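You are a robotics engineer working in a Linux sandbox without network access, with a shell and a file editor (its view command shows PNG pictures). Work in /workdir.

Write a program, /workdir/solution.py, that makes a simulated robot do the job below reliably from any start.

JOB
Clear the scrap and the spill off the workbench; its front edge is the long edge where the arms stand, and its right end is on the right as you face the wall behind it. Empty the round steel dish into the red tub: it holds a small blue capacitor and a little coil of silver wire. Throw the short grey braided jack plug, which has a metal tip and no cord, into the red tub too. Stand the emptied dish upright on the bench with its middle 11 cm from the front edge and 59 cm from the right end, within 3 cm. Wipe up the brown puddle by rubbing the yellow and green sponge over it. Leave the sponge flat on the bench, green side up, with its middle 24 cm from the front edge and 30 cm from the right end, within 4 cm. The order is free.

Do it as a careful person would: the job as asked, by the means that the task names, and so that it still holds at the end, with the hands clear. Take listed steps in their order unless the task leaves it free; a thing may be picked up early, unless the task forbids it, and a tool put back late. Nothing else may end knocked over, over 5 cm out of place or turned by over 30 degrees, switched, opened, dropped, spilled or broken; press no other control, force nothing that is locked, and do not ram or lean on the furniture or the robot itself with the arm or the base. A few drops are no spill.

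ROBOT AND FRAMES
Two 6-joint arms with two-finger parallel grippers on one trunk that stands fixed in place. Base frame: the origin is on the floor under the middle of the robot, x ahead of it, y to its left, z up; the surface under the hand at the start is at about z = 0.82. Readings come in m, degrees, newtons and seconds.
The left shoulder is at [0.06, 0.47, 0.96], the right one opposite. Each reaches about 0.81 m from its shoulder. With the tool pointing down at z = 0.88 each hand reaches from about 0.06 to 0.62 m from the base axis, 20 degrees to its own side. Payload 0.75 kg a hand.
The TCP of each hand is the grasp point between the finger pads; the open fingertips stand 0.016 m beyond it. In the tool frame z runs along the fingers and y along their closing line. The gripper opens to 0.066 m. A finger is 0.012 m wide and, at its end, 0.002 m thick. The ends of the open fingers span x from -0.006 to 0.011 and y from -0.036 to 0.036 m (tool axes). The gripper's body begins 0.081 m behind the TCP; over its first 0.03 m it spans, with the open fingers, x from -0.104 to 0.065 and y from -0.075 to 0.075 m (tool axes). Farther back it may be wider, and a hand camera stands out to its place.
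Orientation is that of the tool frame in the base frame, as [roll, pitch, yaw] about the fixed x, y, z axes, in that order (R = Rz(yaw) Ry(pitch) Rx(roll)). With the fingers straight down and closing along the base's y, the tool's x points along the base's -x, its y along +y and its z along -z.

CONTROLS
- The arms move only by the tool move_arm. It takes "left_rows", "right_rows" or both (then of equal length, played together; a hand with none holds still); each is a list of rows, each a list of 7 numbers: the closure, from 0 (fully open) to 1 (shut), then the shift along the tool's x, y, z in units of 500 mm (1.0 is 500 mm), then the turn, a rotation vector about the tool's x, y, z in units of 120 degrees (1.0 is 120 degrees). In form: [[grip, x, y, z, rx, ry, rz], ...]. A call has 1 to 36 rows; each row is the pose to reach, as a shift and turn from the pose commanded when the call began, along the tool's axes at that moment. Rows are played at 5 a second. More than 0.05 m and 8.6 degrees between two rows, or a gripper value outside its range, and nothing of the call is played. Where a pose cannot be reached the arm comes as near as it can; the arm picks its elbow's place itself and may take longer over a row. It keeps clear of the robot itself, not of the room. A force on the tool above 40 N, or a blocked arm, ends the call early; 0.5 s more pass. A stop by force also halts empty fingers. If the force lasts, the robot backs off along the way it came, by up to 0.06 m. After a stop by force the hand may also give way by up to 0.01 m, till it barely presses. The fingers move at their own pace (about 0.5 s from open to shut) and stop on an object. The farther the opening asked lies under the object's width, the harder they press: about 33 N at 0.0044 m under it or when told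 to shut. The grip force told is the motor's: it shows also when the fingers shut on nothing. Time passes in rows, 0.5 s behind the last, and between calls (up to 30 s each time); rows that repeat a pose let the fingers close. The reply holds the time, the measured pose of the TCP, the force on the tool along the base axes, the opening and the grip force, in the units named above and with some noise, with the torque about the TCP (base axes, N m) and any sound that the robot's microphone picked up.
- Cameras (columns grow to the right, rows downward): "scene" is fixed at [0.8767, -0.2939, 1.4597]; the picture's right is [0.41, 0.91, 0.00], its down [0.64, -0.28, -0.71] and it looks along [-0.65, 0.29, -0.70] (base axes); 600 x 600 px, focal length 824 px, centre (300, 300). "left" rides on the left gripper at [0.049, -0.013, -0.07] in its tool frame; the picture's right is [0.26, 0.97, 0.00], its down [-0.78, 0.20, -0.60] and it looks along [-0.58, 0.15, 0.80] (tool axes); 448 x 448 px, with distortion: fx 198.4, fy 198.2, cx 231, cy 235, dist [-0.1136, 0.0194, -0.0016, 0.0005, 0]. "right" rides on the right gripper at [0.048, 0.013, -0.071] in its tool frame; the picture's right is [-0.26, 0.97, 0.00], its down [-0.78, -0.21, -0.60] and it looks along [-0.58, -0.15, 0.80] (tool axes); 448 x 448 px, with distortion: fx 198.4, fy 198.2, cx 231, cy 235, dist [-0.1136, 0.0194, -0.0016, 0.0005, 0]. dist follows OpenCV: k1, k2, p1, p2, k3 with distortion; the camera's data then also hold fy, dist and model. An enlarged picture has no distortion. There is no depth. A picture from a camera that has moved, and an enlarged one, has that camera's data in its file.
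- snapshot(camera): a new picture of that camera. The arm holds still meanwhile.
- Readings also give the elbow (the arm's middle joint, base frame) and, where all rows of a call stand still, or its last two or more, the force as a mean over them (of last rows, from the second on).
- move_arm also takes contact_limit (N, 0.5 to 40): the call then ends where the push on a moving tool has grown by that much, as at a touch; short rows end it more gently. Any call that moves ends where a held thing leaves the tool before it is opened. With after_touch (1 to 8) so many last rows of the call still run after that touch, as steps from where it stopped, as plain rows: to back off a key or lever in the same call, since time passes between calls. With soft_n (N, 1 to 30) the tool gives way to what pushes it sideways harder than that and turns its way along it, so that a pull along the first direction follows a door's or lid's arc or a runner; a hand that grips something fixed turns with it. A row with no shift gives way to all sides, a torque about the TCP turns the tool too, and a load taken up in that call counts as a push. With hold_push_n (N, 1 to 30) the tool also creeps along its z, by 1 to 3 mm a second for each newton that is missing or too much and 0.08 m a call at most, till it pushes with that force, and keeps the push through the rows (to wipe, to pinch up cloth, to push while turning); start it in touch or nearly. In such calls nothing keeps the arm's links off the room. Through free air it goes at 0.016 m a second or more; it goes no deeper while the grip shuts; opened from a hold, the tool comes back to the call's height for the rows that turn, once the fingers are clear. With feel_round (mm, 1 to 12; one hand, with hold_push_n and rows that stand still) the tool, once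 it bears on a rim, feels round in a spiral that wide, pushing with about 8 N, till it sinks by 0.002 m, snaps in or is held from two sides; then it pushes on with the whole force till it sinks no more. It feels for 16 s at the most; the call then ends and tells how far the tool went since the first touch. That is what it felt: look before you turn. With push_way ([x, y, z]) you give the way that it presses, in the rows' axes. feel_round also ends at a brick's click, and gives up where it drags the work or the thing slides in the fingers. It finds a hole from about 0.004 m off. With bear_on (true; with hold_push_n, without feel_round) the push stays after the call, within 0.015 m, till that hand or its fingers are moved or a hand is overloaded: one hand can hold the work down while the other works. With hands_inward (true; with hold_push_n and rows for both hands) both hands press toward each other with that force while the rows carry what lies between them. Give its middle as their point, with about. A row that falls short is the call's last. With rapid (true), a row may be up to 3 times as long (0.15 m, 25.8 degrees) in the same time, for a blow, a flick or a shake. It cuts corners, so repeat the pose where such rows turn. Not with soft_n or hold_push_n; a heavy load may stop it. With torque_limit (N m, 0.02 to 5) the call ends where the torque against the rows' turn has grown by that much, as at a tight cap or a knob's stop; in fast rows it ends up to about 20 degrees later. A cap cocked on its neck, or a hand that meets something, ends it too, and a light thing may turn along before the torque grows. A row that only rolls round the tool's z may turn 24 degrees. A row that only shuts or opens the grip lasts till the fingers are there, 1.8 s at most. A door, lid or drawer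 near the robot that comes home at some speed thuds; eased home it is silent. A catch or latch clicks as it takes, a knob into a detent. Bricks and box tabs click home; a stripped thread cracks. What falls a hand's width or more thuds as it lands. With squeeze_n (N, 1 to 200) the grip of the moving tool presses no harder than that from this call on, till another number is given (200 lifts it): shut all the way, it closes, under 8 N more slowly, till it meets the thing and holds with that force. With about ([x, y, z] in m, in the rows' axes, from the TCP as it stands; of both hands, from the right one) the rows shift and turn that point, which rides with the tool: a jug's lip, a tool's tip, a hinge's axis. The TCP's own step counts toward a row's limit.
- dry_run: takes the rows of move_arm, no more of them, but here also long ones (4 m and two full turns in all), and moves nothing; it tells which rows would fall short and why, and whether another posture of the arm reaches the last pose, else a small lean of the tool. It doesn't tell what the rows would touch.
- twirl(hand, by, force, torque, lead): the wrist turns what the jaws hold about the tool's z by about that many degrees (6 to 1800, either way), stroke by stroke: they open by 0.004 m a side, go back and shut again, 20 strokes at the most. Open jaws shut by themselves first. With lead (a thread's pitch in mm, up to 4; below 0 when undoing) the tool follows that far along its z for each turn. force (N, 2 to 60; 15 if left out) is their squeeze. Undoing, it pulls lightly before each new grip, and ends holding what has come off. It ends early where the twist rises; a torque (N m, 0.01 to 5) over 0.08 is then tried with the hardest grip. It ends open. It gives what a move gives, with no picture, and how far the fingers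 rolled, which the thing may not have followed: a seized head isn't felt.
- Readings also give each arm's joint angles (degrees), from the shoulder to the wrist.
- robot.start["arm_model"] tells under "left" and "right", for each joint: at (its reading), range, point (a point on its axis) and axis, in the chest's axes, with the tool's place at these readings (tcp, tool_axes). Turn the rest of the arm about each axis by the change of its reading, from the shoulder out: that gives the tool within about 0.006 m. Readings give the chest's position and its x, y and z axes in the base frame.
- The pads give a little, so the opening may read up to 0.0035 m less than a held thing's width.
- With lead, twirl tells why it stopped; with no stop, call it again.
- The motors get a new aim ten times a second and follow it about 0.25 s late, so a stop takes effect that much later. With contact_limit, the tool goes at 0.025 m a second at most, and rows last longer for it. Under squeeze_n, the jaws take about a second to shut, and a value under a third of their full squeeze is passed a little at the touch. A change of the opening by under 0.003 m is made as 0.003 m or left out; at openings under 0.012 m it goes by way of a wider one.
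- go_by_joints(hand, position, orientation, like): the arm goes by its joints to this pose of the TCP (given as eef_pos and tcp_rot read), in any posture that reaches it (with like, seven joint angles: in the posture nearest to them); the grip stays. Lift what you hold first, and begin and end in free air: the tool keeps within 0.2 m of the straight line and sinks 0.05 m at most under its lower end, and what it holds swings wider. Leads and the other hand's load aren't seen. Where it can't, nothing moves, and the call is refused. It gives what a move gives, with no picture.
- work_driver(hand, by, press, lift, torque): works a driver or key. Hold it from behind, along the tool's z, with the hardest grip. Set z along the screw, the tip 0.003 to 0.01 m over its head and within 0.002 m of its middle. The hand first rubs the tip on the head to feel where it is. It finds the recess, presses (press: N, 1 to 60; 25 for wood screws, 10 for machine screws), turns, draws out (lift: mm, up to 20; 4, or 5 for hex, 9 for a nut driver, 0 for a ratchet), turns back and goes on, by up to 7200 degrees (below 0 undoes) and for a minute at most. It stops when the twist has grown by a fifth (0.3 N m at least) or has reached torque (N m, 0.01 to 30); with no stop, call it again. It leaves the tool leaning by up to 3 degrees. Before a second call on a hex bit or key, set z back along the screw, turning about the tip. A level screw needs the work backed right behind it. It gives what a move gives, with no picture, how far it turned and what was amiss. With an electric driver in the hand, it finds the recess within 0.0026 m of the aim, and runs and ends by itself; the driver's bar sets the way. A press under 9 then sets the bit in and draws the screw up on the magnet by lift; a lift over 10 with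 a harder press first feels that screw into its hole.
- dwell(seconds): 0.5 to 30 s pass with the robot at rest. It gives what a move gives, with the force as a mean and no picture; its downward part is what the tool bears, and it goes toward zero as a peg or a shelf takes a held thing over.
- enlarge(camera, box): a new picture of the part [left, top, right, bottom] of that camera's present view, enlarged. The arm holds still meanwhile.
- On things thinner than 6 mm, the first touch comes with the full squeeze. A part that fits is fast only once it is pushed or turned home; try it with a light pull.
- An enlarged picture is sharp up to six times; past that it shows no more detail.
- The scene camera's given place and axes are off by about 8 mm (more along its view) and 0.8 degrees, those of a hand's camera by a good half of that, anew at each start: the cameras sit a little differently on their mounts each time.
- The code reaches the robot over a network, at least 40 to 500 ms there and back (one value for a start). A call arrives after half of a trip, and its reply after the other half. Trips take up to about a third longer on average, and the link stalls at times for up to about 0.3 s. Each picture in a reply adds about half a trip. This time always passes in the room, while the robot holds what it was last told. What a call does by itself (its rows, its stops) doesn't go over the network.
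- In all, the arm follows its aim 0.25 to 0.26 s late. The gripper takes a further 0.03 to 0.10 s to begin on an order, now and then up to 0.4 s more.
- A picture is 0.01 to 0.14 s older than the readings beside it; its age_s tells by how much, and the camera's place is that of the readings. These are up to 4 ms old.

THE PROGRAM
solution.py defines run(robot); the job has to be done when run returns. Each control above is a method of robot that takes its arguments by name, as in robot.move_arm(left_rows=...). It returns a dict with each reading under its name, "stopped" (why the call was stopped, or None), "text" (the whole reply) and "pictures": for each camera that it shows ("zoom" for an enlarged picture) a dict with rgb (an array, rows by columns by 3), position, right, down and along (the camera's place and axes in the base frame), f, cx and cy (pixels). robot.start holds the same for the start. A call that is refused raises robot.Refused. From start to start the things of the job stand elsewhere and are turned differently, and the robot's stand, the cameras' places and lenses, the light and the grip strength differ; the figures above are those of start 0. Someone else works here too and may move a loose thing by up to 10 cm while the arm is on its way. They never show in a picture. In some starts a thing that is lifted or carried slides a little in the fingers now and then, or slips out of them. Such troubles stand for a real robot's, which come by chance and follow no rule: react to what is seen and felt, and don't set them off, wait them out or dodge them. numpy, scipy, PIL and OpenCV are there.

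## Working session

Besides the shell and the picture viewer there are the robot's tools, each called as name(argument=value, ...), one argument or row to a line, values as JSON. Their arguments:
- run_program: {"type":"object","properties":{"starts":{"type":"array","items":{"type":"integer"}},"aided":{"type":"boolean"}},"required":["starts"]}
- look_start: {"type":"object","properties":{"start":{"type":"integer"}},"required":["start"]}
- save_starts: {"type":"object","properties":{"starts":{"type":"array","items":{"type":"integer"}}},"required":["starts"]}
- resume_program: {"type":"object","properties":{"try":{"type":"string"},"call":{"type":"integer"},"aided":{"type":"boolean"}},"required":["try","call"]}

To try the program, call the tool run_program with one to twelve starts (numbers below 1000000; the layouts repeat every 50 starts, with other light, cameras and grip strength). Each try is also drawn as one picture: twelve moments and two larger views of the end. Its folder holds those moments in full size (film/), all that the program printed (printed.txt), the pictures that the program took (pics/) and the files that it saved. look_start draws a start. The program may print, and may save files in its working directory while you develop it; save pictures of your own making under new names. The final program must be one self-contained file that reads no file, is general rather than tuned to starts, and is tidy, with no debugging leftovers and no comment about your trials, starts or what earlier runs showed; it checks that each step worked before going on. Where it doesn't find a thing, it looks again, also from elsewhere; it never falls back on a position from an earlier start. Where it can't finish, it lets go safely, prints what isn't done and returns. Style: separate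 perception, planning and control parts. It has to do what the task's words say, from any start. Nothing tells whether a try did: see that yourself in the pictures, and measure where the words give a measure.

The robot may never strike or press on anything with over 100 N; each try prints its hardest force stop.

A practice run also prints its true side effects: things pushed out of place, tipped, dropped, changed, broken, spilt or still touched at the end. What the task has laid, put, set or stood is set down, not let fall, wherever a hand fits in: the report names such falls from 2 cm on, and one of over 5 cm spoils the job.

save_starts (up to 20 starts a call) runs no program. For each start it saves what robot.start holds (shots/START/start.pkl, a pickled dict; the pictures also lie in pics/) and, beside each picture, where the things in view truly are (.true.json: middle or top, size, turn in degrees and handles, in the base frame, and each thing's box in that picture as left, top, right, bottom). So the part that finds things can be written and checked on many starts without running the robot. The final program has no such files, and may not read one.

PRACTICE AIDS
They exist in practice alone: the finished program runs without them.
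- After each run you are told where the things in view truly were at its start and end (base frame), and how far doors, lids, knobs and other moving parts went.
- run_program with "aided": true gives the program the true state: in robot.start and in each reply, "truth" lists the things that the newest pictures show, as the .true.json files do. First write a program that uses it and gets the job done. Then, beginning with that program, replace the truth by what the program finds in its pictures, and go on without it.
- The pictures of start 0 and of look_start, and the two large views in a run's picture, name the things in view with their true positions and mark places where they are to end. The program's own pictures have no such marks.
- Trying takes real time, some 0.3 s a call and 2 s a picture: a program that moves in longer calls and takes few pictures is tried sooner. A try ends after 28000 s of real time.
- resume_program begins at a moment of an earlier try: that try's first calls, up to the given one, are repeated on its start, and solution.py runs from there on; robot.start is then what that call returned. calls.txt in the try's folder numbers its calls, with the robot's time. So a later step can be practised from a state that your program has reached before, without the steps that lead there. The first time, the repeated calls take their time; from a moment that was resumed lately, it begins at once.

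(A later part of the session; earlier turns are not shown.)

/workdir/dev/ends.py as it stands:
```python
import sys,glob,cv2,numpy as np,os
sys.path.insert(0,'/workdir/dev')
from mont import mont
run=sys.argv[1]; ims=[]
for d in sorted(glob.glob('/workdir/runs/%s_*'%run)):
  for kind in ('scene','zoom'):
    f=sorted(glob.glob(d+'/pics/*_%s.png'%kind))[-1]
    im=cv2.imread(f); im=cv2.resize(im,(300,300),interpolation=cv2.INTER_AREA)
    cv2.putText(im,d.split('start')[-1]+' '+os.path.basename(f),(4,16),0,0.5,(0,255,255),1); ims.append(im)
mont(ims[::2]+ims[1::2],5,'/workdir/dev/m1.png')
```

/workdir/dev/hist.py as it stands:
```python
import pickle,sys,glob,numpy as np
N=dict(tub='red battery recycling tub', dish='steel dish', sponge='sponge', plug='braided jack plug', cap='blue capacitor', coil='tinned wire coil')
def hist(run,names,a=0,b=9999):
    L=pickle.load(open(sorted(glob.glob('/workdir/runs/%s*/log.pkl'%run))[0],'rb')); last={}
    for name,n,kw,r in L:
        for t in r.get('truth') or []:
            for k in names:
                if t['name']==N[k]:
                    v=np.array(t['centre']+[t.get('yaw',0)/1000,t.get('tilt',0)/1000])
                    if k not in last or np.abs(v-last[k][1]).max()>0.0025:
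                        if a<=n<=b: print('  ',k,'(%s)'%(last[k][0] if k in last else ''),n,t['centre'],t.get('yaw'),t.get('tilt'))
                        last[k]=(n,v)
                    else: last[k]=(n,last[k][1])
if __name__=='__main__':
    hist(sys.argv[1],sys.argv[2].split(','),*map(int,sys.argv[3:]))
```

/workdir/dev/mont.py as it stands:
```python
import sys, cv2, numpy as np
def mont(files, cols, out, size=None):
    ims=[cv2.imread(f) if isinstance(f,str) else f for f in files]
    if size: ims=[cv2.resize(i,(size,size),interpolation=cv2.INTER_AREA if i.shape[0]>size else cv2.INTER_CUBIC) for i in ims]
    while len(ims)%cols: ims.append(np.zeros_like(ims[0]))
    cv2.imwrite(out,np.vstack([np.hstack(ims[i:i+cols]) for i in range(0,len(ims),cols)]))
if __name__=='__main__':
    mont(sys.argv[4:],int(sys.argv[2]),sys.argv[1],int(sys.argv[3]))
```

run_program(
  starts=[1500,1504,1505,1506,1512,1520,1524,1530,1531,1538],
)

```text
start 1500: the program ran to its end; ended at 363 s after 134 calls; force stops 0; side effects: none; picture: runs/057_start1500/film.png
truly, at the start (base frame, m): blue capacitor middle [0.497, -0.124, 0.83], turned -90.0 degrees; red battery recycling tub middle [0.468, 0.02, 0.847], turned 34.0 degrees; tinned wire coil middle [0.465, -0.13, 0.827], turned -90.0 degrees; braided jack plug middle [0.398, 0.142, 0.824], turned 158.0 degrees; steel dish middle [0.48, -0.13, 0.834], turned -90.0 degrees; workbench front strip top [0.365, 0.35, 0.82], turned -90.0 degrees; sponge middle [0.46, -0.232, 0.836]; bench cleaner bottle trigger middle [0.55, -0.439, 1.0], turned to -0.0 degrees (shut 0.0, open 20.0); microfibre cloth middle [0.368, -0.382, 0.823], its own corners [[0.275, -0.284, 0.823], [0.269, -0.47, 0.823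], [0.455, -0.477, 0.823], [0.461, -0.291, 0.823]], 100% lying open; bench cleaner bottle middle [0.55, -0.47, 0.932], turned -90.0 degrees; flux brush middle [0.581, -0.37, 0.828], turned -10.0 degrees; flux pen's cap middle [0.642, -0.231, 0.826], turned 0.0 degrees; flux pen middle [0.642, -0.183, 0.826], turned 0.0 degrees; soldering iron middle [0.736, -0.25, 0.9], turned 0.0 degrees; green filter board middle [0.6, -0.08, 0.826], turned -82.0 degrees; soldering iron's cord middle [0.742, -0.267, 0.845]
truly, at the end (base frame, m): blue capacitor middle [0.488, 0.017, 0.828], turned 31.0 degrees; red battery recycling tub middle [0.468, 0.02, 0.847], turned 34.0 degrees; tinned wire coil middle [0.461, -0.024, 0.829], turned 33.0 degrees; braided jack plug middle [0.467, 0.011, 0.826], turned 134.0 degrees; steel dish middle [0.349, 0.05, 0.834], turned -38.0 degrees; workbench front strip top [0.365, 0.35, 0.82], turned -90.0 degrees; sponge middle [0.48, -0.239, 0.836]; bench cleaner bottle trigger middle [0.55, -0.439, 1.0], turned to -0.0 degrees (shut 0.0, open 20.0); microfibre cloth middle [0.368, -0.382, 0.823], its own corners [[0.275, -0.284, 0.823], [0.269, -0.47, 0.823], [0.455, -0.477, 0.823], [0.461, -0.291, 0.823]], 100% lying open; bench cleaner bottle middle [0.55, -0.47, 0.932], turned -90.0 degrees; white battery wire middle [0.582, 0.316, 0.842]; black battery wire middle [0.584, 0.316, 0.843]; open radio middle [0.61, 0.406, 0.845], turned -90.0 degrees; flux brush middle [0.581, -0.37, 0.828], turned -10.0 degrees
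truly, parts that move: bench cleaner bottle trigger turns from 0 (shut) to 20 (open) degrees: -0 at the start, -0 to -0 on the way, -0 at the end
Done.

start 1504: the program ran to its end; ended at 376 s after 153 calls; force stops 0; side effects: none; picture: runs/057_start1504/film.png
truly, at the start (base frame, m): blue capacitor middle [0.547, -0.074, 0.83], turned -90.0 degrees; red battery recycling tub middle [0.518, 0.202, 0.847], turned 96.0 degrees; tinned wire coil middle [0.515, -0.08, 0.827], turned -90.0 degrees; braided jack plug middle [0.4, 0.204, 0.824], turned 108.0 degrees; steel dish middle [0.53, -0.08, 0.834], turned -90.0 degrees; sponge middle [0.443, -0.181, 0.836]; microfibre cloth middle [0.418, -0.332, 0.823], its own corners [[0.325, -0.235, 0.823], [0.319, -0.42, 0.823], [0.505, -0.427, 0.823], [0.511, -0.241, 0.823]], 100% lying open; bench cleaner bottle trigger middle [0.6, -0.389, 1.0], turned to -0.0 degrees (shut 0.0, open 20.0); bench cleaner bottle middle [0.6, -0.42, 0.932], turned -90.0 degrees
truly, at the end (base frame, m): blue capacitor middle [0.496, 0.203, 0.828], turned 85.0 degrees; red battery recycling tub middle [0.518, 0.202, 0.847], turned 96.0 degrees; tinned wire coil middle [0.511, 0.232, 0.825], turned -112.0 degrees; braided jack plug middle [0.529, 0.199, 0.826], turned -166.0 degrees; steel dish middle [0.399, 0.095, 0.834], turned -59.0 degrees; workbench front strip top [0.415, 0.4, 0.82], turned -90.0 degrees; sponge middle [0.527, -0.191, 0.836]; microfibre cloth middle [0.418, -0.332, 0.823], its own corners [[0.325, -0.235, 0.823], [0.319, -0.42, 0.823], [0.505, -0.427, 0.823], [0.511, -0.241, 0.823]], 100% lying open; bench cleaner bottle trigger middle [0.6, -0.389, 1.0], turned to -0.0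 degrees (shut 0.0, open 20.0); bench cleaner bottle middle [0.6, -0.42, 0.932], turned -90.0 degrees
truly, parts that move: bench cleaner bottle trigger turns from 0 (shut) to 20 (open) degrees: -0 at the start, -0 to -0 on the way, -0 at the end
Done.

start 1505: the program ran to its end; ended at 363 s after 135 calls; force stops 0; side effects: none; picture: runs/057_start1505/film.png
truly, at the start (base frame, m): blue capacitor middle [0.447, -0.024, 0.83], turned -90.0 degrees; red battery recycling tub middle [0.42, 0.13, 0.847], turned -90.0 degrees; tinned wire coil middle [0.415, -0.03, 0.827], turned -90.0 degrees; braided jack plug middle [0.31, 0.132, 0.824], turned 7.0 degrees; steel dish middle [0.43, -0.03, 0.834], turned -90.0 degrees; workbench front strip top [0.315, 0.45, 0.82], turned -90.0 degrees; sponge middle [0.278, -0.11, 0.836]; microfibre cloth middle [0.318, -0.282, 0.823], its own corners [[0.225, -0.185, 0.823], [0.219, -0.37, 0.823], [0.405, -0.377, 0.823], [0.411, -0.191, 0.823]], 100% lying open; green filter board middle [0.55, 0.02, 0.826], turned -82.0 degrees; battery pack middle [0.556, 0.342, 0.829], turned -89.0 degrees; small hex driver middle [0.643, 0.178, 0.826], turned -154.0 degrees; back cover middle [0.56, 0.334, 0.824], turned -89.0 degrees; precision screwdriver middle [0.635, 0.234, 0.825], turned -131.0 degrees; bench cleaner bottle middle [0.5, -0.37, 0.932], turned -90.0 degrees; flux pen middle [0.592, -0.084, 0.826], turned 0.0 degrees; flux pen's cap middle [0.592, -0.131, 0.826], turned 0.0 degrees
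truly, at the end (base frame, m): blue capacitor middle [0.412, 0.148, 0.828], turned 9.0 degrees; red battery recycling tub middle [0.42, 0.13, 0.847], turned -90.0 degrees; tinned wire coil middle [0.391, 0.164, 0.825], turned -55.0 degrees; braided jack plug middle [0.419, 0.128, 0.826], turned -38.0 degrees; steel dish middle [0.298, 0.147, 0.834], turned -43.0 degrees; sponge middle [0.43, -0.14, 0.836]; bench cleaner bottle trigger middle [0.5, -0.339, 1.0], turned to -0.0 degrees (shut 0.0, open 20.0); bench cleaner bottle middle [0.5, -0.37, 0.932], turned -90.0 degrees; microfibre cloth middle [0.318, -0.282, 0.823], its own corners [[0.225, -0.185, 0.823], [0.219, -0.37, 0.823], [0.405, -0.377, 0.823], [0.411, -0.191, 0.823]], 100% lying open; battery pack middle [0.556, 0.342, 0.829], turned -89.0 degrees; back cover middle [0.56, 0.334, 0.824], turned -89.0 degrees; flux brush middle [0.531, -0.27, 0.828], turned -10.0 degrees; silicone work mat middle [0.618, 0.442, 0.822], turned -87.0 degrees
truly, parts that move: bench cleaner bottle trigger turns from 0 (shut) to 20 (open) degrees: -0 at the start, -0 to -0 on the way, -0 at the end
Done.

start 1506: the program ran to its end; ended at 353 s after 144 calls; force stops 0; side effects: none; picture: runs/057_start1506/film.png
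truly, at the start (base frame, m): blue capacitor middle [0.547, -0.024, 0.83], turned -90.0 degrees; red battery recycling tub middle [0.535, 0.132, 0.847], turned -5.0 degrees; tinned wire coil middle [0.515, -0.03, 0.827], turned -90.0 degrees; braided jack plug middle [0.44, 0.114, 0.824], turned 42.0 degrees; steel dish middle [0.53, -0.03, 0.834], turned -90.0 degrees; workbench front strip top [0.415, 0.45, 0.82], turned -90.0 degrees; sponge middle [0.365, -0.094, 0.836]; microfibre cloth middle [0.418, -0.282, 0.823], its own corners [[0.325, -0.185, 0.823], [0.319, -0.37, 0.823], [0.505, -0.377, 0.823], [0.511, -0.191, 0.823]], 100% lying open; bench cleaner bottle trigger middle [0.6, -0.339, 1.0], turned to -0.0 degrees (shut 0.0, open 20.0); bench cleaner bottle middle [0.6, -0.37, 0.932], turned -90.0 degrees; flux brush middle [0.631, -0.27, 0.828], turned -10.0 degrees
truly, at the end (base frame, m): blue capacitor middle [0.56, 0.125, 0.828], turned 94.0 degrees; red battery recycling tub middle [0.535, 0.133, 0.847], turned -5.0 degrees; tinned wire coil middle [0.553, 0.149, 0.825], turned -34.0 degrees; braided jack plug middle [0.531, 0.132, 0.826], turned 145.0 degrees; steel dish middle [0.402, 0.147, 0.834], turned -56.0 degrees; workbench front strip top [0.415, 0.45, 0.82], turned -90.0 degrees; sponge middle [0.528, -0.141, 0.836]; microfibre cloth middle [0.418, -0.282, 0.823], its own corners [[0.325, -0.185, 0.823], [0.319, -0.37, 0.823], [0.505, -0.377, 0.823], [0.511, -0.191, 0.823]], 100% lying open; bench cleaner bottle trigger middle [0.6, -0.339, 1.0], turned to -0.0 degrees (shut 0.0, open 20.0); bench cleaner bottle middle [0.6, -0.37, 0.932], turned -90.0 degrees; white battery wire middle [0.632, 0.416, 0.842]; black battery wire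 middle [0.634, 0.416, 0.843]
truly, parts that move: bench cleaner bottle trigger turns from 0 (shut) to 20 (open) degrees: -0 at the start, -0 to -0 on the way, -0 at the end; temperature dial turns from -135 (shut) to 135 (open) degrees: -45 at the start, -45 to -45 on the way, -45 at the end
Done.

start 1512: the program ran to its end; ended at 422 s after 165 calls; force stops 0; side effects: none; picture: runs/057_start1512/film.png
truly, at the start (base frame, m): blue capacitor middle [0.547, -0.074, 0.83], turned -90.0 degrees; red battery recycling tub middle [0.538, 0.048, 0.847], turned -14.0 degrees; tinned wire coil middle [0.515, -0.08, 0.827], turned -90.0 degrees; braided jack plug middle [0.428, 0.104, 0.824], turned -116.0 degrees; steel dish middle [0.53, -0.08, 0.834], turned -90.0 degrees; workbench front strip top [0.415, 0.4, 0.82], turned -90.0 degrees; sponge middle [0.423, -0.184, 0.836]; microfibre cloth middle [0.418, -0.332, 0.823], its own corners [[0.325, -0.234, 0.823], [0.319, -0.42, 0.823], [0.505, -0.427, 0.823], [0.511, -0.241, 0.823]], 100% lying open; green filter board middle [0.65, -0.03, 0.826], turned -82.0 degrees; bench cleaner bottle middle [0.6, -0.42, 0.932], turned -90.0 degrees; flux pen middle [0.692, -0.133, 0.826], turned 0.0 degrees; flux pen's cap middle [0.692, -0.181, 0.826], turned 0.0 degrees; flux brush middle [0.631, -0.32, 0.828], turned -10.0 degrees
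truly, at the end (base frame, m): blue capacitor middle [0.577, 0.051, 0.828], turned -104.0 degrees; red battery recycling tub middle [0.538, 0.048, 0.847], turned -14.0 degrees; tinned wire coil middle [0.546, 0.07, 0.83], turned 123.0 degrees; braided jack plug middle [0.542, 0.041, 0.826], turned -20.0 degrees; steel dish middle [0.4, 0.101, 0.834], turned -47.0 degrees; workbench front strip top [0.415, 0.4, 0.82], turned -90.0 degrees; sponge middle [0.529, -0.189, 0.836]; microfibre cloth middle [0.418, -0.332, 0.823], its own corners [[0.325, -0.234, 0.823], [0.319, -0.42, 0.823], [0.505, -0.427, 0.823], [0.511, -0.241, 0.823]], 100% lying open; bench cleaner bottle trigger middle [0.6, -0.389, 1.0], turned to -0.0 degrees (shut 0.0, open 20.0); bench cleaner bottle middle [0.6, -0.42, 0.932], turned -90.0 degrees; white battery wire middle [0.632, 0.366, 0.842]
truly, parts that move: bench cleaner bottle trigger turns from 0 (shut) to 20 (open) degrees: -0 at the start, -0 to -0 on the way, -0 at the end
Done.

start 1520: the program ran to its end; ended at 364 s after 140 calls; force stops 0; side effects: none; picture: runs/057_start1520/film.png
truly, at the start (base frame, m): blue capacitor middle [0.497, -0.124, 0.83], turned -90.0 degrees; red battery recycling tub middle [0.46, 0.042, 0.847], turned -1.0 degrees; tinned wire coil middle [0.465, -0.13, 0.827], turned -90.0 degrees; braided jack plug middle [0.48, 0.263, 0.824], turned -113.0 degrees; steel dish middle [0.48, -0.13, 0.834], turned -90.0 degrees; workbench front strip top [0.365, 0.35, 0.82], turned -90.0 degrees; sponge middle [0.315, -0.24, 0.836]; microfibre cloth middle [0.368, -0.382, 0.823], its own corners [[0.275, -0.285, 0.823], [0.269, -0.47, 0.823], [0.455, -0.477, 0.823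], [0.461, -0.291, 0.823]], 100% lying open; battery pack middle [0.606, 0.242, 0.829], turned -89.0 degrees; back cover middle [0.61, 0.234, 0.824], turned -89.0 degrees; green filter board middle [0.6, -0.08, 0.826], turned -82.0 degrees; bench cleaner bottle middle [0.55, -0.47, 0.932], turned -90.0 degrees
truly, at the end (base frame, m): blue capacitor middle [0.463, 0.06, 0.828], turned -41.0 degrees; red battery recycling tub middle [0.46, 0.042, 0.847], turned -1.0 degrees; tinned wire coil middle [0.487, 0.007, 0.831], turned -96.0 degrees; braided jack plug middle [0.465, 0.033, 0.826], turned -45.0 degrees; steel dish middle [0.348, 0.053, 0.834], turned -49.0 degrees; sponge middle [0.48, -0.238, 0.836]; bench cleaner bottle trigger middle [0.55, -0.439, 1.0], turned to -0.0 degrees (shut 0.0, open 20.0); microfibre cloth middle [0.368, -0.382, 0.823], its own corners [[0.275, -0.285, 0.823], [0.269, -0.47, 0.823], [0.455, -0.477, 0.823], [0.461, -0.291, 0.823]], 100% lying open; bench cleaner bottle middle [0.55, -0.47, 0.932], turned -90.0 degrees; black battery wire middle [0.584, 0.316, 0.843]; flux brush middle [0.581, -0.37, 0.828], turned -10.0 degrees; open radio middle [0.61, 0.406, 0.845], turned -90.0 degrees
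truly, parts that move: bench cleaner bottle trigger turns from 0 (shut) to 20 (open) degrees: -0 at the start, -0 to -0 on the way, -0 at the end
Done.

start 1524: the program ran to its end; ended at 326 s after 135 calls; force stops 0; side effects: none; picture: runs/057_start1524/film.png
truly, at the start (base frame, m): blue capacitor middle [0.547, -0.024, 0.83], turned -90.0 degrees; red battery recycling tub middle [0.53, 0.157, 0.847], turned -57.0 degrees; tinned wire coil middle [0.515, -0.03, 0.827], turned -90.0 degrees; braided jack plug middle [0.367, 0.203, 0.824], turned -146.0 degrees; steel dish middle [0.53, -0.03, 0.834], turned -90.0 degrees; workbench front strip top [0.415, 0.45, 0.82], turned -90.0 degrees; sponge middle [0.499, -0.133, 0.836]; microfibre cloth middle [0.418, -0.282, 0.823], its own corners [[0.325, -0.185, 0.823], [0.319, -0.37, 0.823], [0.505, -0.377, 0.823], [0.511, -0.191, 0.823]], 100% lying open; bench cleaner bottle trigger middle [0.6, -0.339, 1.0], turned to -0.0 degrees (shut 0.0, open 20.0); green filter board middle [0.65, 0.02, 0.826], turned -82.0 degrees
truly, at the end (base frame, m): blue capacitor middle [0.512, 0.171, 0.828], turned 110.0 degrees; red battery recycling tub middle [0.53, 0.157, 0.847], turned -57.0 degrees; tinned wire coil middle [0.544, 0.166, 0.825], turned 47.0 degrees; braided jack plug middle [0.552, 0.152, 0.826], turned 45.0 degrees; steel dish middle [0.401, 0.152, 0.834], turned -43.0 degrees; workbench front strip top [0.415, 0.45, 0.82], turned -90.0 degrees; sponge middle [0.534, -0.138, 0.836]; microfibre cloth middle [0.418, -0.282, 0.823], its own corners [[0.325, -0.185, 0.823], [0.319, -0.37, 0.823], [0.505, -0.377, 0.823], [0.511, -0.191, 0.823]], 100% lying open; bench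 cleaner bottle trigger middle [0.6, -0.339, 1.0], turned to -0.0 degrees (shut 0.0, open 20.0); bench cleaner bottle middle [0.6, -0.37, 0.932], turned -90.0 degrees; white battery wire middle [0.632, 0.416, 0.842]; black battery wire middle [0.634, 0.416, 0.843]
truly, parts that move: bench cleaner bottle trigger turns from 0 (shut) to 20 (open) degrees: -0 at the start, -0 to -0 on the way, -0 at the end
Done.

start 1530: the program ran to its end; ended at 405 s after 156 calls; force stops 0; side effects: none; picture: runs/057_start1530/film.png
truly, at the start (base frame, m): blue capacitor middle [0.547, -0.074, 0.83], turned -90.0 degrees; red battery recycling tub middle [0.517, 0.228, 0.847], turned 164.0 degrees; tinned wire coil middle [0.515, -0.08, 0.827], turned -90.0 degrees; braided jack plug middle [0.431, 0.3, 0.824], turned 113.0 degrees; steel dish middle [0.53, -0.08, 0.834], turned -90.0 degrees; workbench front strip top [0.415, 0.4, 0.82], turned -90.0 degrees; sponge middle [0.35, -0.171, 0.836]; bench cleaner bottle middle [0.6, -0.42, 0.932], turned -90.0 degrees; bench cleaner bottle trigger middle [0.6, -0.389, 1.0], turned to -0.0 degrees (shut 0.0, open 20.0); battery pack middle [0.656, 0.292, 0.829], turned -89.0 degrees; back cover middle [0.66, 0.284, 0.824], turned -89.0 degrees
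truly, at the end (base frame, m): blue capacitor middle [0.531, 0.244, 0.828], turned 63.0 degrees; red battery recycling tub middle [0.517, 0.228, 0.847], turned 164.0 degrees; tinned wire coil middle [0.52, 0.196, 0.825], turned -145.0 degrees; braided jack plug middle [0.517, 0.227, 0.826], turned 153.0 degrees; steel dish middle [0.403, 0.099, 0.834], turned -22.0 degrees; workbench front strip top [0.415, 0.4, 0.82], turned -90.0 degrees; sponge middle [0.531, -0.189, 0.836]; microfibre cloth middle [0.418, -0.332, 0.823], its own corners [[0.325, -0.235, 0.823], [0.319, -0.42, 0.823], [0.505, -0.427, 0.823], [0.511, -0.241, 0.823]], 100% lying open; bench cleaner bottle trigger middle [0.6, -0.389, 1.0], turned to -0.0 degrees (shut 0.0, open 20.0); bench cleaner bottle middle [0.6, -0.42, 0.932], turned -90.0 degrees
truly, parts that move: bench cleaner bottle trigger turns from 0 (shut) to 20 (open) degrees: -0 at the start, -0 to -0 on the way, -0 at the end
Done.

start 1531: the program ran to its end; ended at 401 s after 159 calls; force stops 0; side effects: none; picture: runs/057_start1531/film.png
truly, at the start (base frame, m): blue capacitor middle [0.547, -0.074, 0.83], turned -90.0 degrees; red battery recycling tub middle [0.512, 0.105, 0.847], turned 179.0 degrees; tinned wire coil middle [0.515, -0.08, 0.827], turned -90.0 degrees; braided jack plug middle [0.347, 0.166, 0.824], turned -88.0 degrees; steel dish middle [0.53, -0.08, 0.834], turned -90.0 degrees; sponge middle [0.497, -0.172, 0.836]; microfibre cloth middle [0.418, -0.332, 0.823], its own corners [[0.325, -0.235, 0.823], [0.319, -0.42, 0.823], [0.505, -0.427, 0.823], [0.511, -0.241, 0.823]], 100% lying open; bench cleaner bottle trigger middle [0.6, -0.389, 1.0], turned to -0.0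 degrees (shut 0.0, open 20.0); bench cleaner bottle middle [0.6, -0.42, 0.932], turned -90.0 degrees; green filter board middle [0.65, -0.03, 0.826], turned -82.0 degrees; flux brush middle [0.631, -0.32, 0.828], turned -10.0 degrees
truly, at the end (base frame, m): blue capacitor middle [0.54, 0.127, 0.828], turned -158.0 degrees; red battery recycling tub middle [0.512, 0.105, 0.847], turned 179.0 degrees; tinned wire coil middle [0.494, 0.114, 0.825], turned 18.0 degrees; braided jack plug middle [0.52, 0.099, 0.826], turned -37.0 degrees; steel dish middle [0.4, 0.099, 0.834], turned -47.0 degrees; workbench front strip top [0.415, 0.4, 0.82], turned -90.0 degrees; sponge middle [0.531, -0.19, 0.836]; microfibre cloth middle [0.418, -0.332, 0.823], its own corners [[0.325, -0.235, 0.823], [0.319, -0.42, 0.823], [0.505, -0.427, 0.823], [0.511, -0.241, 0.823]], 100% lying open; bench cleaner bottle trigger middle [0.6, -0.389, 1.0], turned to -0.0 degrees (shut 0.0, open 20.0); bench cleaner bottle middle [0.6, -0.42, 0.932], turned -90.0 degrees; white battery wire middle [0.632, 0.366, 0.842]; black battery wire middle [0.634, 0.366, 0.843]
truly, parts that move: bench cleaner bottle trigger turns from 0 (shut) to 20 (open) degrees: -0 at the start, -0 to -0 on the way, -0 at the end
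Done.

start 1538: the program ran to its end; ended at 388 s after 133 calls; force stops 0; side effects: none; picture: runs/057_start1538/film.png
truly, at the start (base frame, m): blue capacitor middle [0.497, -0.074, 0.83], turned -90.0 degrees; red battery recycling tub middle [0.464, 0.052, 0.847], turned 83.0 degrees; tinned wire coil middle [0.465, -0.08, 0.827], turned -90.0 degrees; braided jack plug middle [0.36, 0.289, 0.824], turned -106.0 degrees; steel dish middle [0.48, -0.08, 0.834], turned -90.0 degrees; workbench front strip top [0.365, 0.4, 0.82], turned -90.0 degrees; sponge middle [0.301, -0.163, 0.836]; microfibre cloth middle [0.368, -0.332, 0.823], its own corners [[0.275, -0.235, 0.823], [0.269, -0.42, 0.823], [0.455, -0.427, 0.823], [0.461, -0.241, 0.823]], 100% lying open; battery pack middle [0.606, 0.292, 0.829], turned -89.0 degrees; back cover middle [0.61, 0.284, 0.824], turned -89.0 degrees; green filter board middle [0.6, -0.03, 0.826], turned -82.0 degrees; small hex driver middle [0.693, 0.128, 0.826], turned -154.0 degrees; precision screwdriver middle [0.685, 0.184, 0.825], turned -131.0 degrees; flux pen middle [0.642, -0.134, 0.826], turned 0.0 degrees
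truly, at the end (base frame, m): blue capacitor middle [0.495, 0.028, 0.828], turned -106.0 degrees; red battery recycling tub middle [0.464, 0.052, 0.847], turned 83.0 degrees; tinned wire coil middle [0.451, 0.021, 0.825], turned 134.0 degrees; braided jack plug middle [0.47, 0.053, 0.826], turned -20.0 degrees; steel dish middle [0.349, 0.102, 0.834], turned -52.0 degrees; workbench front strip top [0.365, 0.4, 0.82], turned -90.0 degrees; sponge middle [0.482, -0.191, 0.836]; bench cleaner bottle trigger middle [0.55, -0.389, 1.0], turned to -0.0 degrees (shut 0.0, open 20.0); microfibre cloth middle [0.368, -0.332, 0.823], its own corners [[0.275, -0.235, 0.823], [0.269, -0.42, 0.823], [0.455, -0.427, 0.823], [0.461, -0.241, 0.823]], 100% lying open; bench cleaner bottle middle [0.55, -0.42, 0.932], turned -90.0 degrees; open radio middle [0.61, 0.456, 0.845], turned -90.0 degrees; flux brush middle [0.581, -0.32, 0.828], turned -10.0 degrees
truly, parts that move: bench cleaner bottle trigger turns from 0 (shut) to 20 (open) degrees: -0 at the start, -0 to -0 on the way, -0 at the end
Done.
```

```bash
cd /workdir && cmp solution.py dev/final_v4.py && echo same && python -B dev/ends.py 057; ls -la dev/m1.png; wc -l solution.py
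```

```text
same
-rw-r--r-- 1 agent agent 3285847 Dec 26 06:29 dev/m1.png
2002 solution.py
```

View /workdir/dev/m1.png

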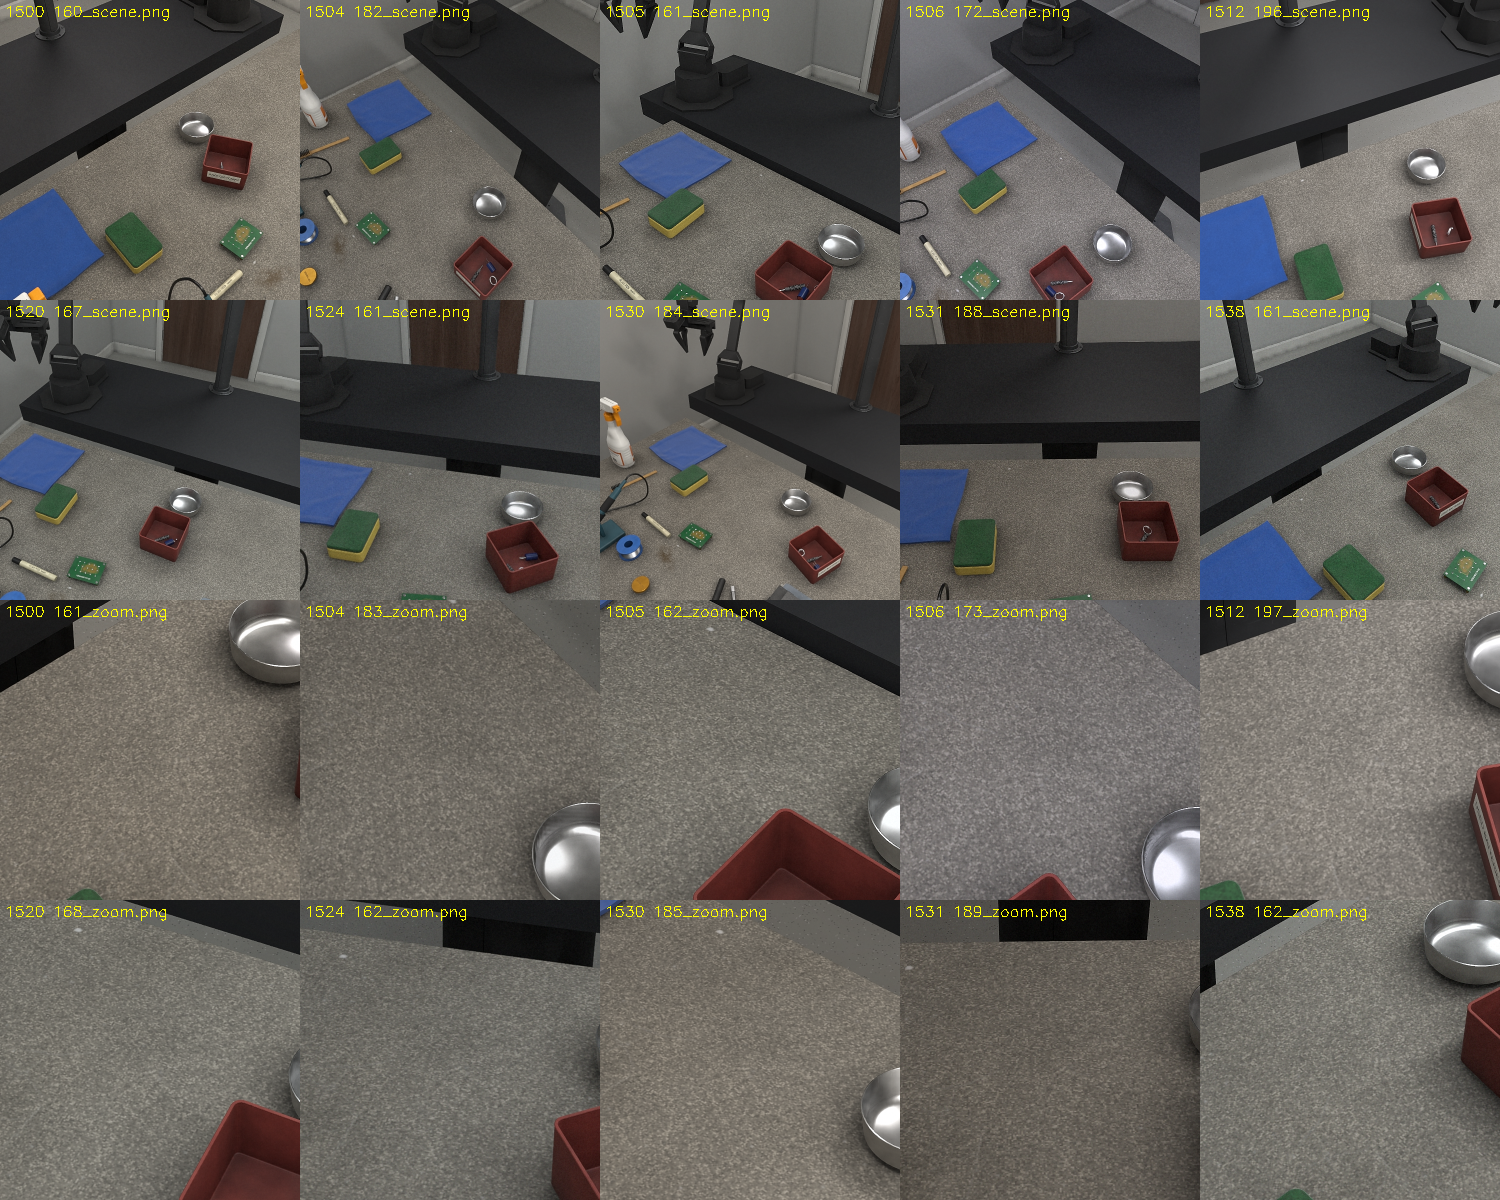

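```bash
cd /workdir && cat dev/ends.py; ls dev; ls -d */ ; ls */ | head -5
```

```text
import sys,glob,cv2,numpy as np,os
sys.path.insert(0,'/workdir/dev')
from mont import mont
run=sys.argv[1]; ims=[]
for d in sorted(glob.glob('/workdir/runs/%s_*'%run)):
  for kind in ('scene','zoom'):
    f=sorted(glob.glob(d+'/pics/*_%s.png'%kind))[-1]
    im=cv2.imread(f); im=cv2.resize(im,(300,300),interpolation=cv2.INTER_AREA)
    cv2.putText(im,d.split('start')[-1]+' '+os.path.basename(f),(4,16),0,0.5,(0,255,255),1); ims.append(im)
mont(ims[::2]+ims[1::2],5,'/workdir/dev/m1.png')
a.txt
an1.py
an2.py
base0.py
build.sh
cam.py
cams.py
coil.pkl
coil_data.py
dishdata.py
e1.py
e2.py
e3.py
e4.py
edge_start0.pkl
edge_start1.pkl
edge_start2.pkl
edge_start3.pkl
edge_start4.pkl
edge_start5.pkl
edge_start6.pkl
edge_start7.pkl
edge_start8.pkl
edge_start9.pkl
edgedata.py
ends.py
exp1.py
exp2.py
exp3.py
exp4.py
exp_cling.py
exp_depth.py
exp_half.py
exp_resume.py
exp_resume2.py
exp_spill.py
exp_spill2.py
exp_tub.py
final_v1.py
final_v2.py
final_v3.py
final_v4.py
fing.py
force.npy
held.pkl
held_data.py
held_fit.py
held_fit2.py
helddata.py
hist.py
judge.py
lag2.py
lag3.py
lag4.py
lagdata.py
lib.py
m1.png
m2.png
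map1.png
map4.png
mont.py
moved.py
other.py
p0.txt
p1.txt
play_013_start14.pkl
play_013_start2.pkl
play_013_start5.pkl
play_013_start6.pkl
play_013_start8.pkl
play_013_start9.pkl
plugdata.py
pm.py
probe_rows.py
pud.pkl
pud.py
pud2.py
pud3.py
pud4.py
pud5.py
rec.py
reg.py
replay.py
shots.py
src_v1
src_v4a
sub.py
summ.py
survey
survey_data.py
t0.py
t1.py
t2.py
t3.py
t4.py
t_152.py
t_42.py
t_cap.py
t_cloth.py
t_clut.py
t_coil0.py
t_coil1.py
t_coil2.py
t_coil3.py
t_coil4.py
t_corner.py
t_dish.py
t_dish2.py
t_dish3.py
t_dish4.py
t_dish5.py
t_dishgrip.py
t_edge.py
t_edge2.py
t_edge_prep.py
t_edge_show.py
t_elbow.py
t_force.py
t_fz.py
t_held.py
t_held2.py
t_hue.py
t_loc.py
t_park.py
t_pinch.py
t_plan.py
t_plat.py
t_plat2.py
t_plug.py
t_plug2.py
t_plug3.py
t_plug4.py
t_pud.py
t_ranges.py
t_rough.py
t_scene.py
t_screen.py
t_sp.py
t_tipped.py
t_tipped2.py
t_tipped3.py
t_tub.py
t_tub2.py
t_tub3.py
t_tub4.py
t_var.py
tail.py
truth.py
tub.pkl
tub2.pkl
tub2_old.pkl
tub3.pkl
tub_data.py
tub_data2.py
dev/
pics/
runs/
shots/
src/
start0/
dev/:
a.txt
an1.py
an2.py
```

```bash
cd /workdir && cat dev/judge.py | head -60; ls runs/057_start1504 ; python -B - <<'E'
import sys,glob,cv2
sys.path.insert(0,'dev')
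from mont import mont
ims=[]
for k in (0,-1):
  for s in (1500,1504,1530):
    f=sorted(glob.glob('runs/057_start%d/pics/*_scene.png'%s))[k]
    im=cv2.resize(cv2.imread(f),(500,500),interpolation=cv2.INTER_AREA)
    cv2.putText(im,'%d %s'%(s,f.split('/')[-1]),(4,16),0,0.5,(0,255,255),1); ims.append(im)
mont(ims,3,'dev/m2.png')
E
for d in runs/057_* runs/056_*; do echo $d $(wc -l < $d/printed.txt) $(tail -1 $d/printed.txt); done
```

```text
import pickle,sys,glob,numpy as np
from hist import N
for d in sorted(glob.glob('/workdir/runs/%s*'%sys.argv[1])):
    L=pickle.load(open(d+'/log.pkl','rb')); last={}; first={}; F=0
    for name,n,kw,r in L:
        for t in r.get('truth') or []: last[t['name']]=(n,t); first.setdefault(t['name'],t)
        for h in ('left','right'):
            if h+'_force' in r: F=max(F,r[h+'_force'][2])
    c=lambda k: np.array(last[N[k]][1]['centre'])
    d0=np.array(first[N['dish']]['centre'][:2])-(0.48,-0.13); d0=np.round(d0/0.05)*0.05
    print(d.split('/')[-1],'calls',n,'scrap',[ '%d/%d'%(1000*np.linalg.norm((c(k)-c('tub'))[:2]),1000*(c(k)[2]-0.82)) for k in ('plug','cap','coil')],
      'dish %.0f'%(1000*np.linalg.norm(c('dish')[:2]-d0-(0.35,0.05))),last[N['dish']][1].get('tilt'),'sponge %.0f'%(1000*np.linalg.norm(c('sponge')[:2]-d0-(0.48,-0.24))),
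      'tub moved %.0f'%(1000*np.linalg.norm(c('tub')[:2]-first[N['tub']]['centre'][:2])),'Fz',F)
calls.txt
film
film.png
pics
printed.txt
solution.py
runs/057_start1500 1 Done.
runs/057_start1504 1 Done.
runs/057_start1505 1 Done.
runs/057_start1506 1 Done.
runs/057_start1512 1 Done.
runs/057_start1520 1 Done.
runs/057_start1524 1 Done.
runs/057_start1530 1 Done.
runs/057_start1531 1 Done.
runs/057_start1538 1 Done.
runs/056_start1440 1 Done.
runs/056_start1441 1 Done.
runs/056_start1442 1 Done.
runs/056_start1443 1 Done.
runs/056_start1444 1 Done.
runs/056_start1445 1 Done.
runs/056_start1446 1 Done.
runs/056_start1447 1 Done.
runs/056_start1448 1 Done.
runs/056_start1449 1 Done.
```

View /workdir/dev/m2.png

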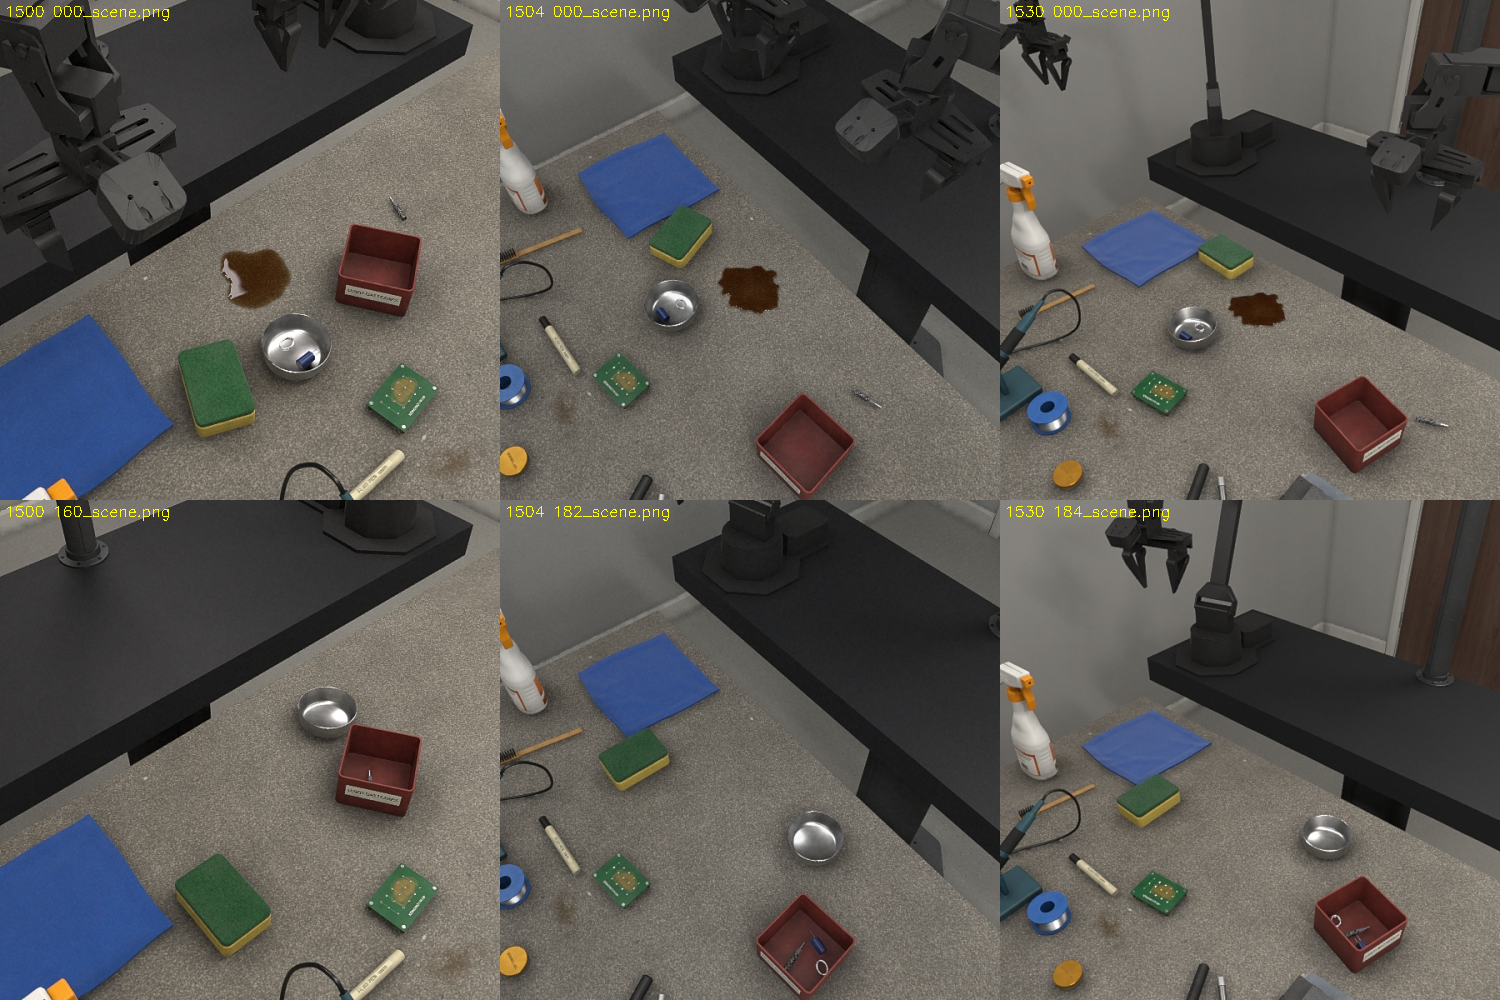

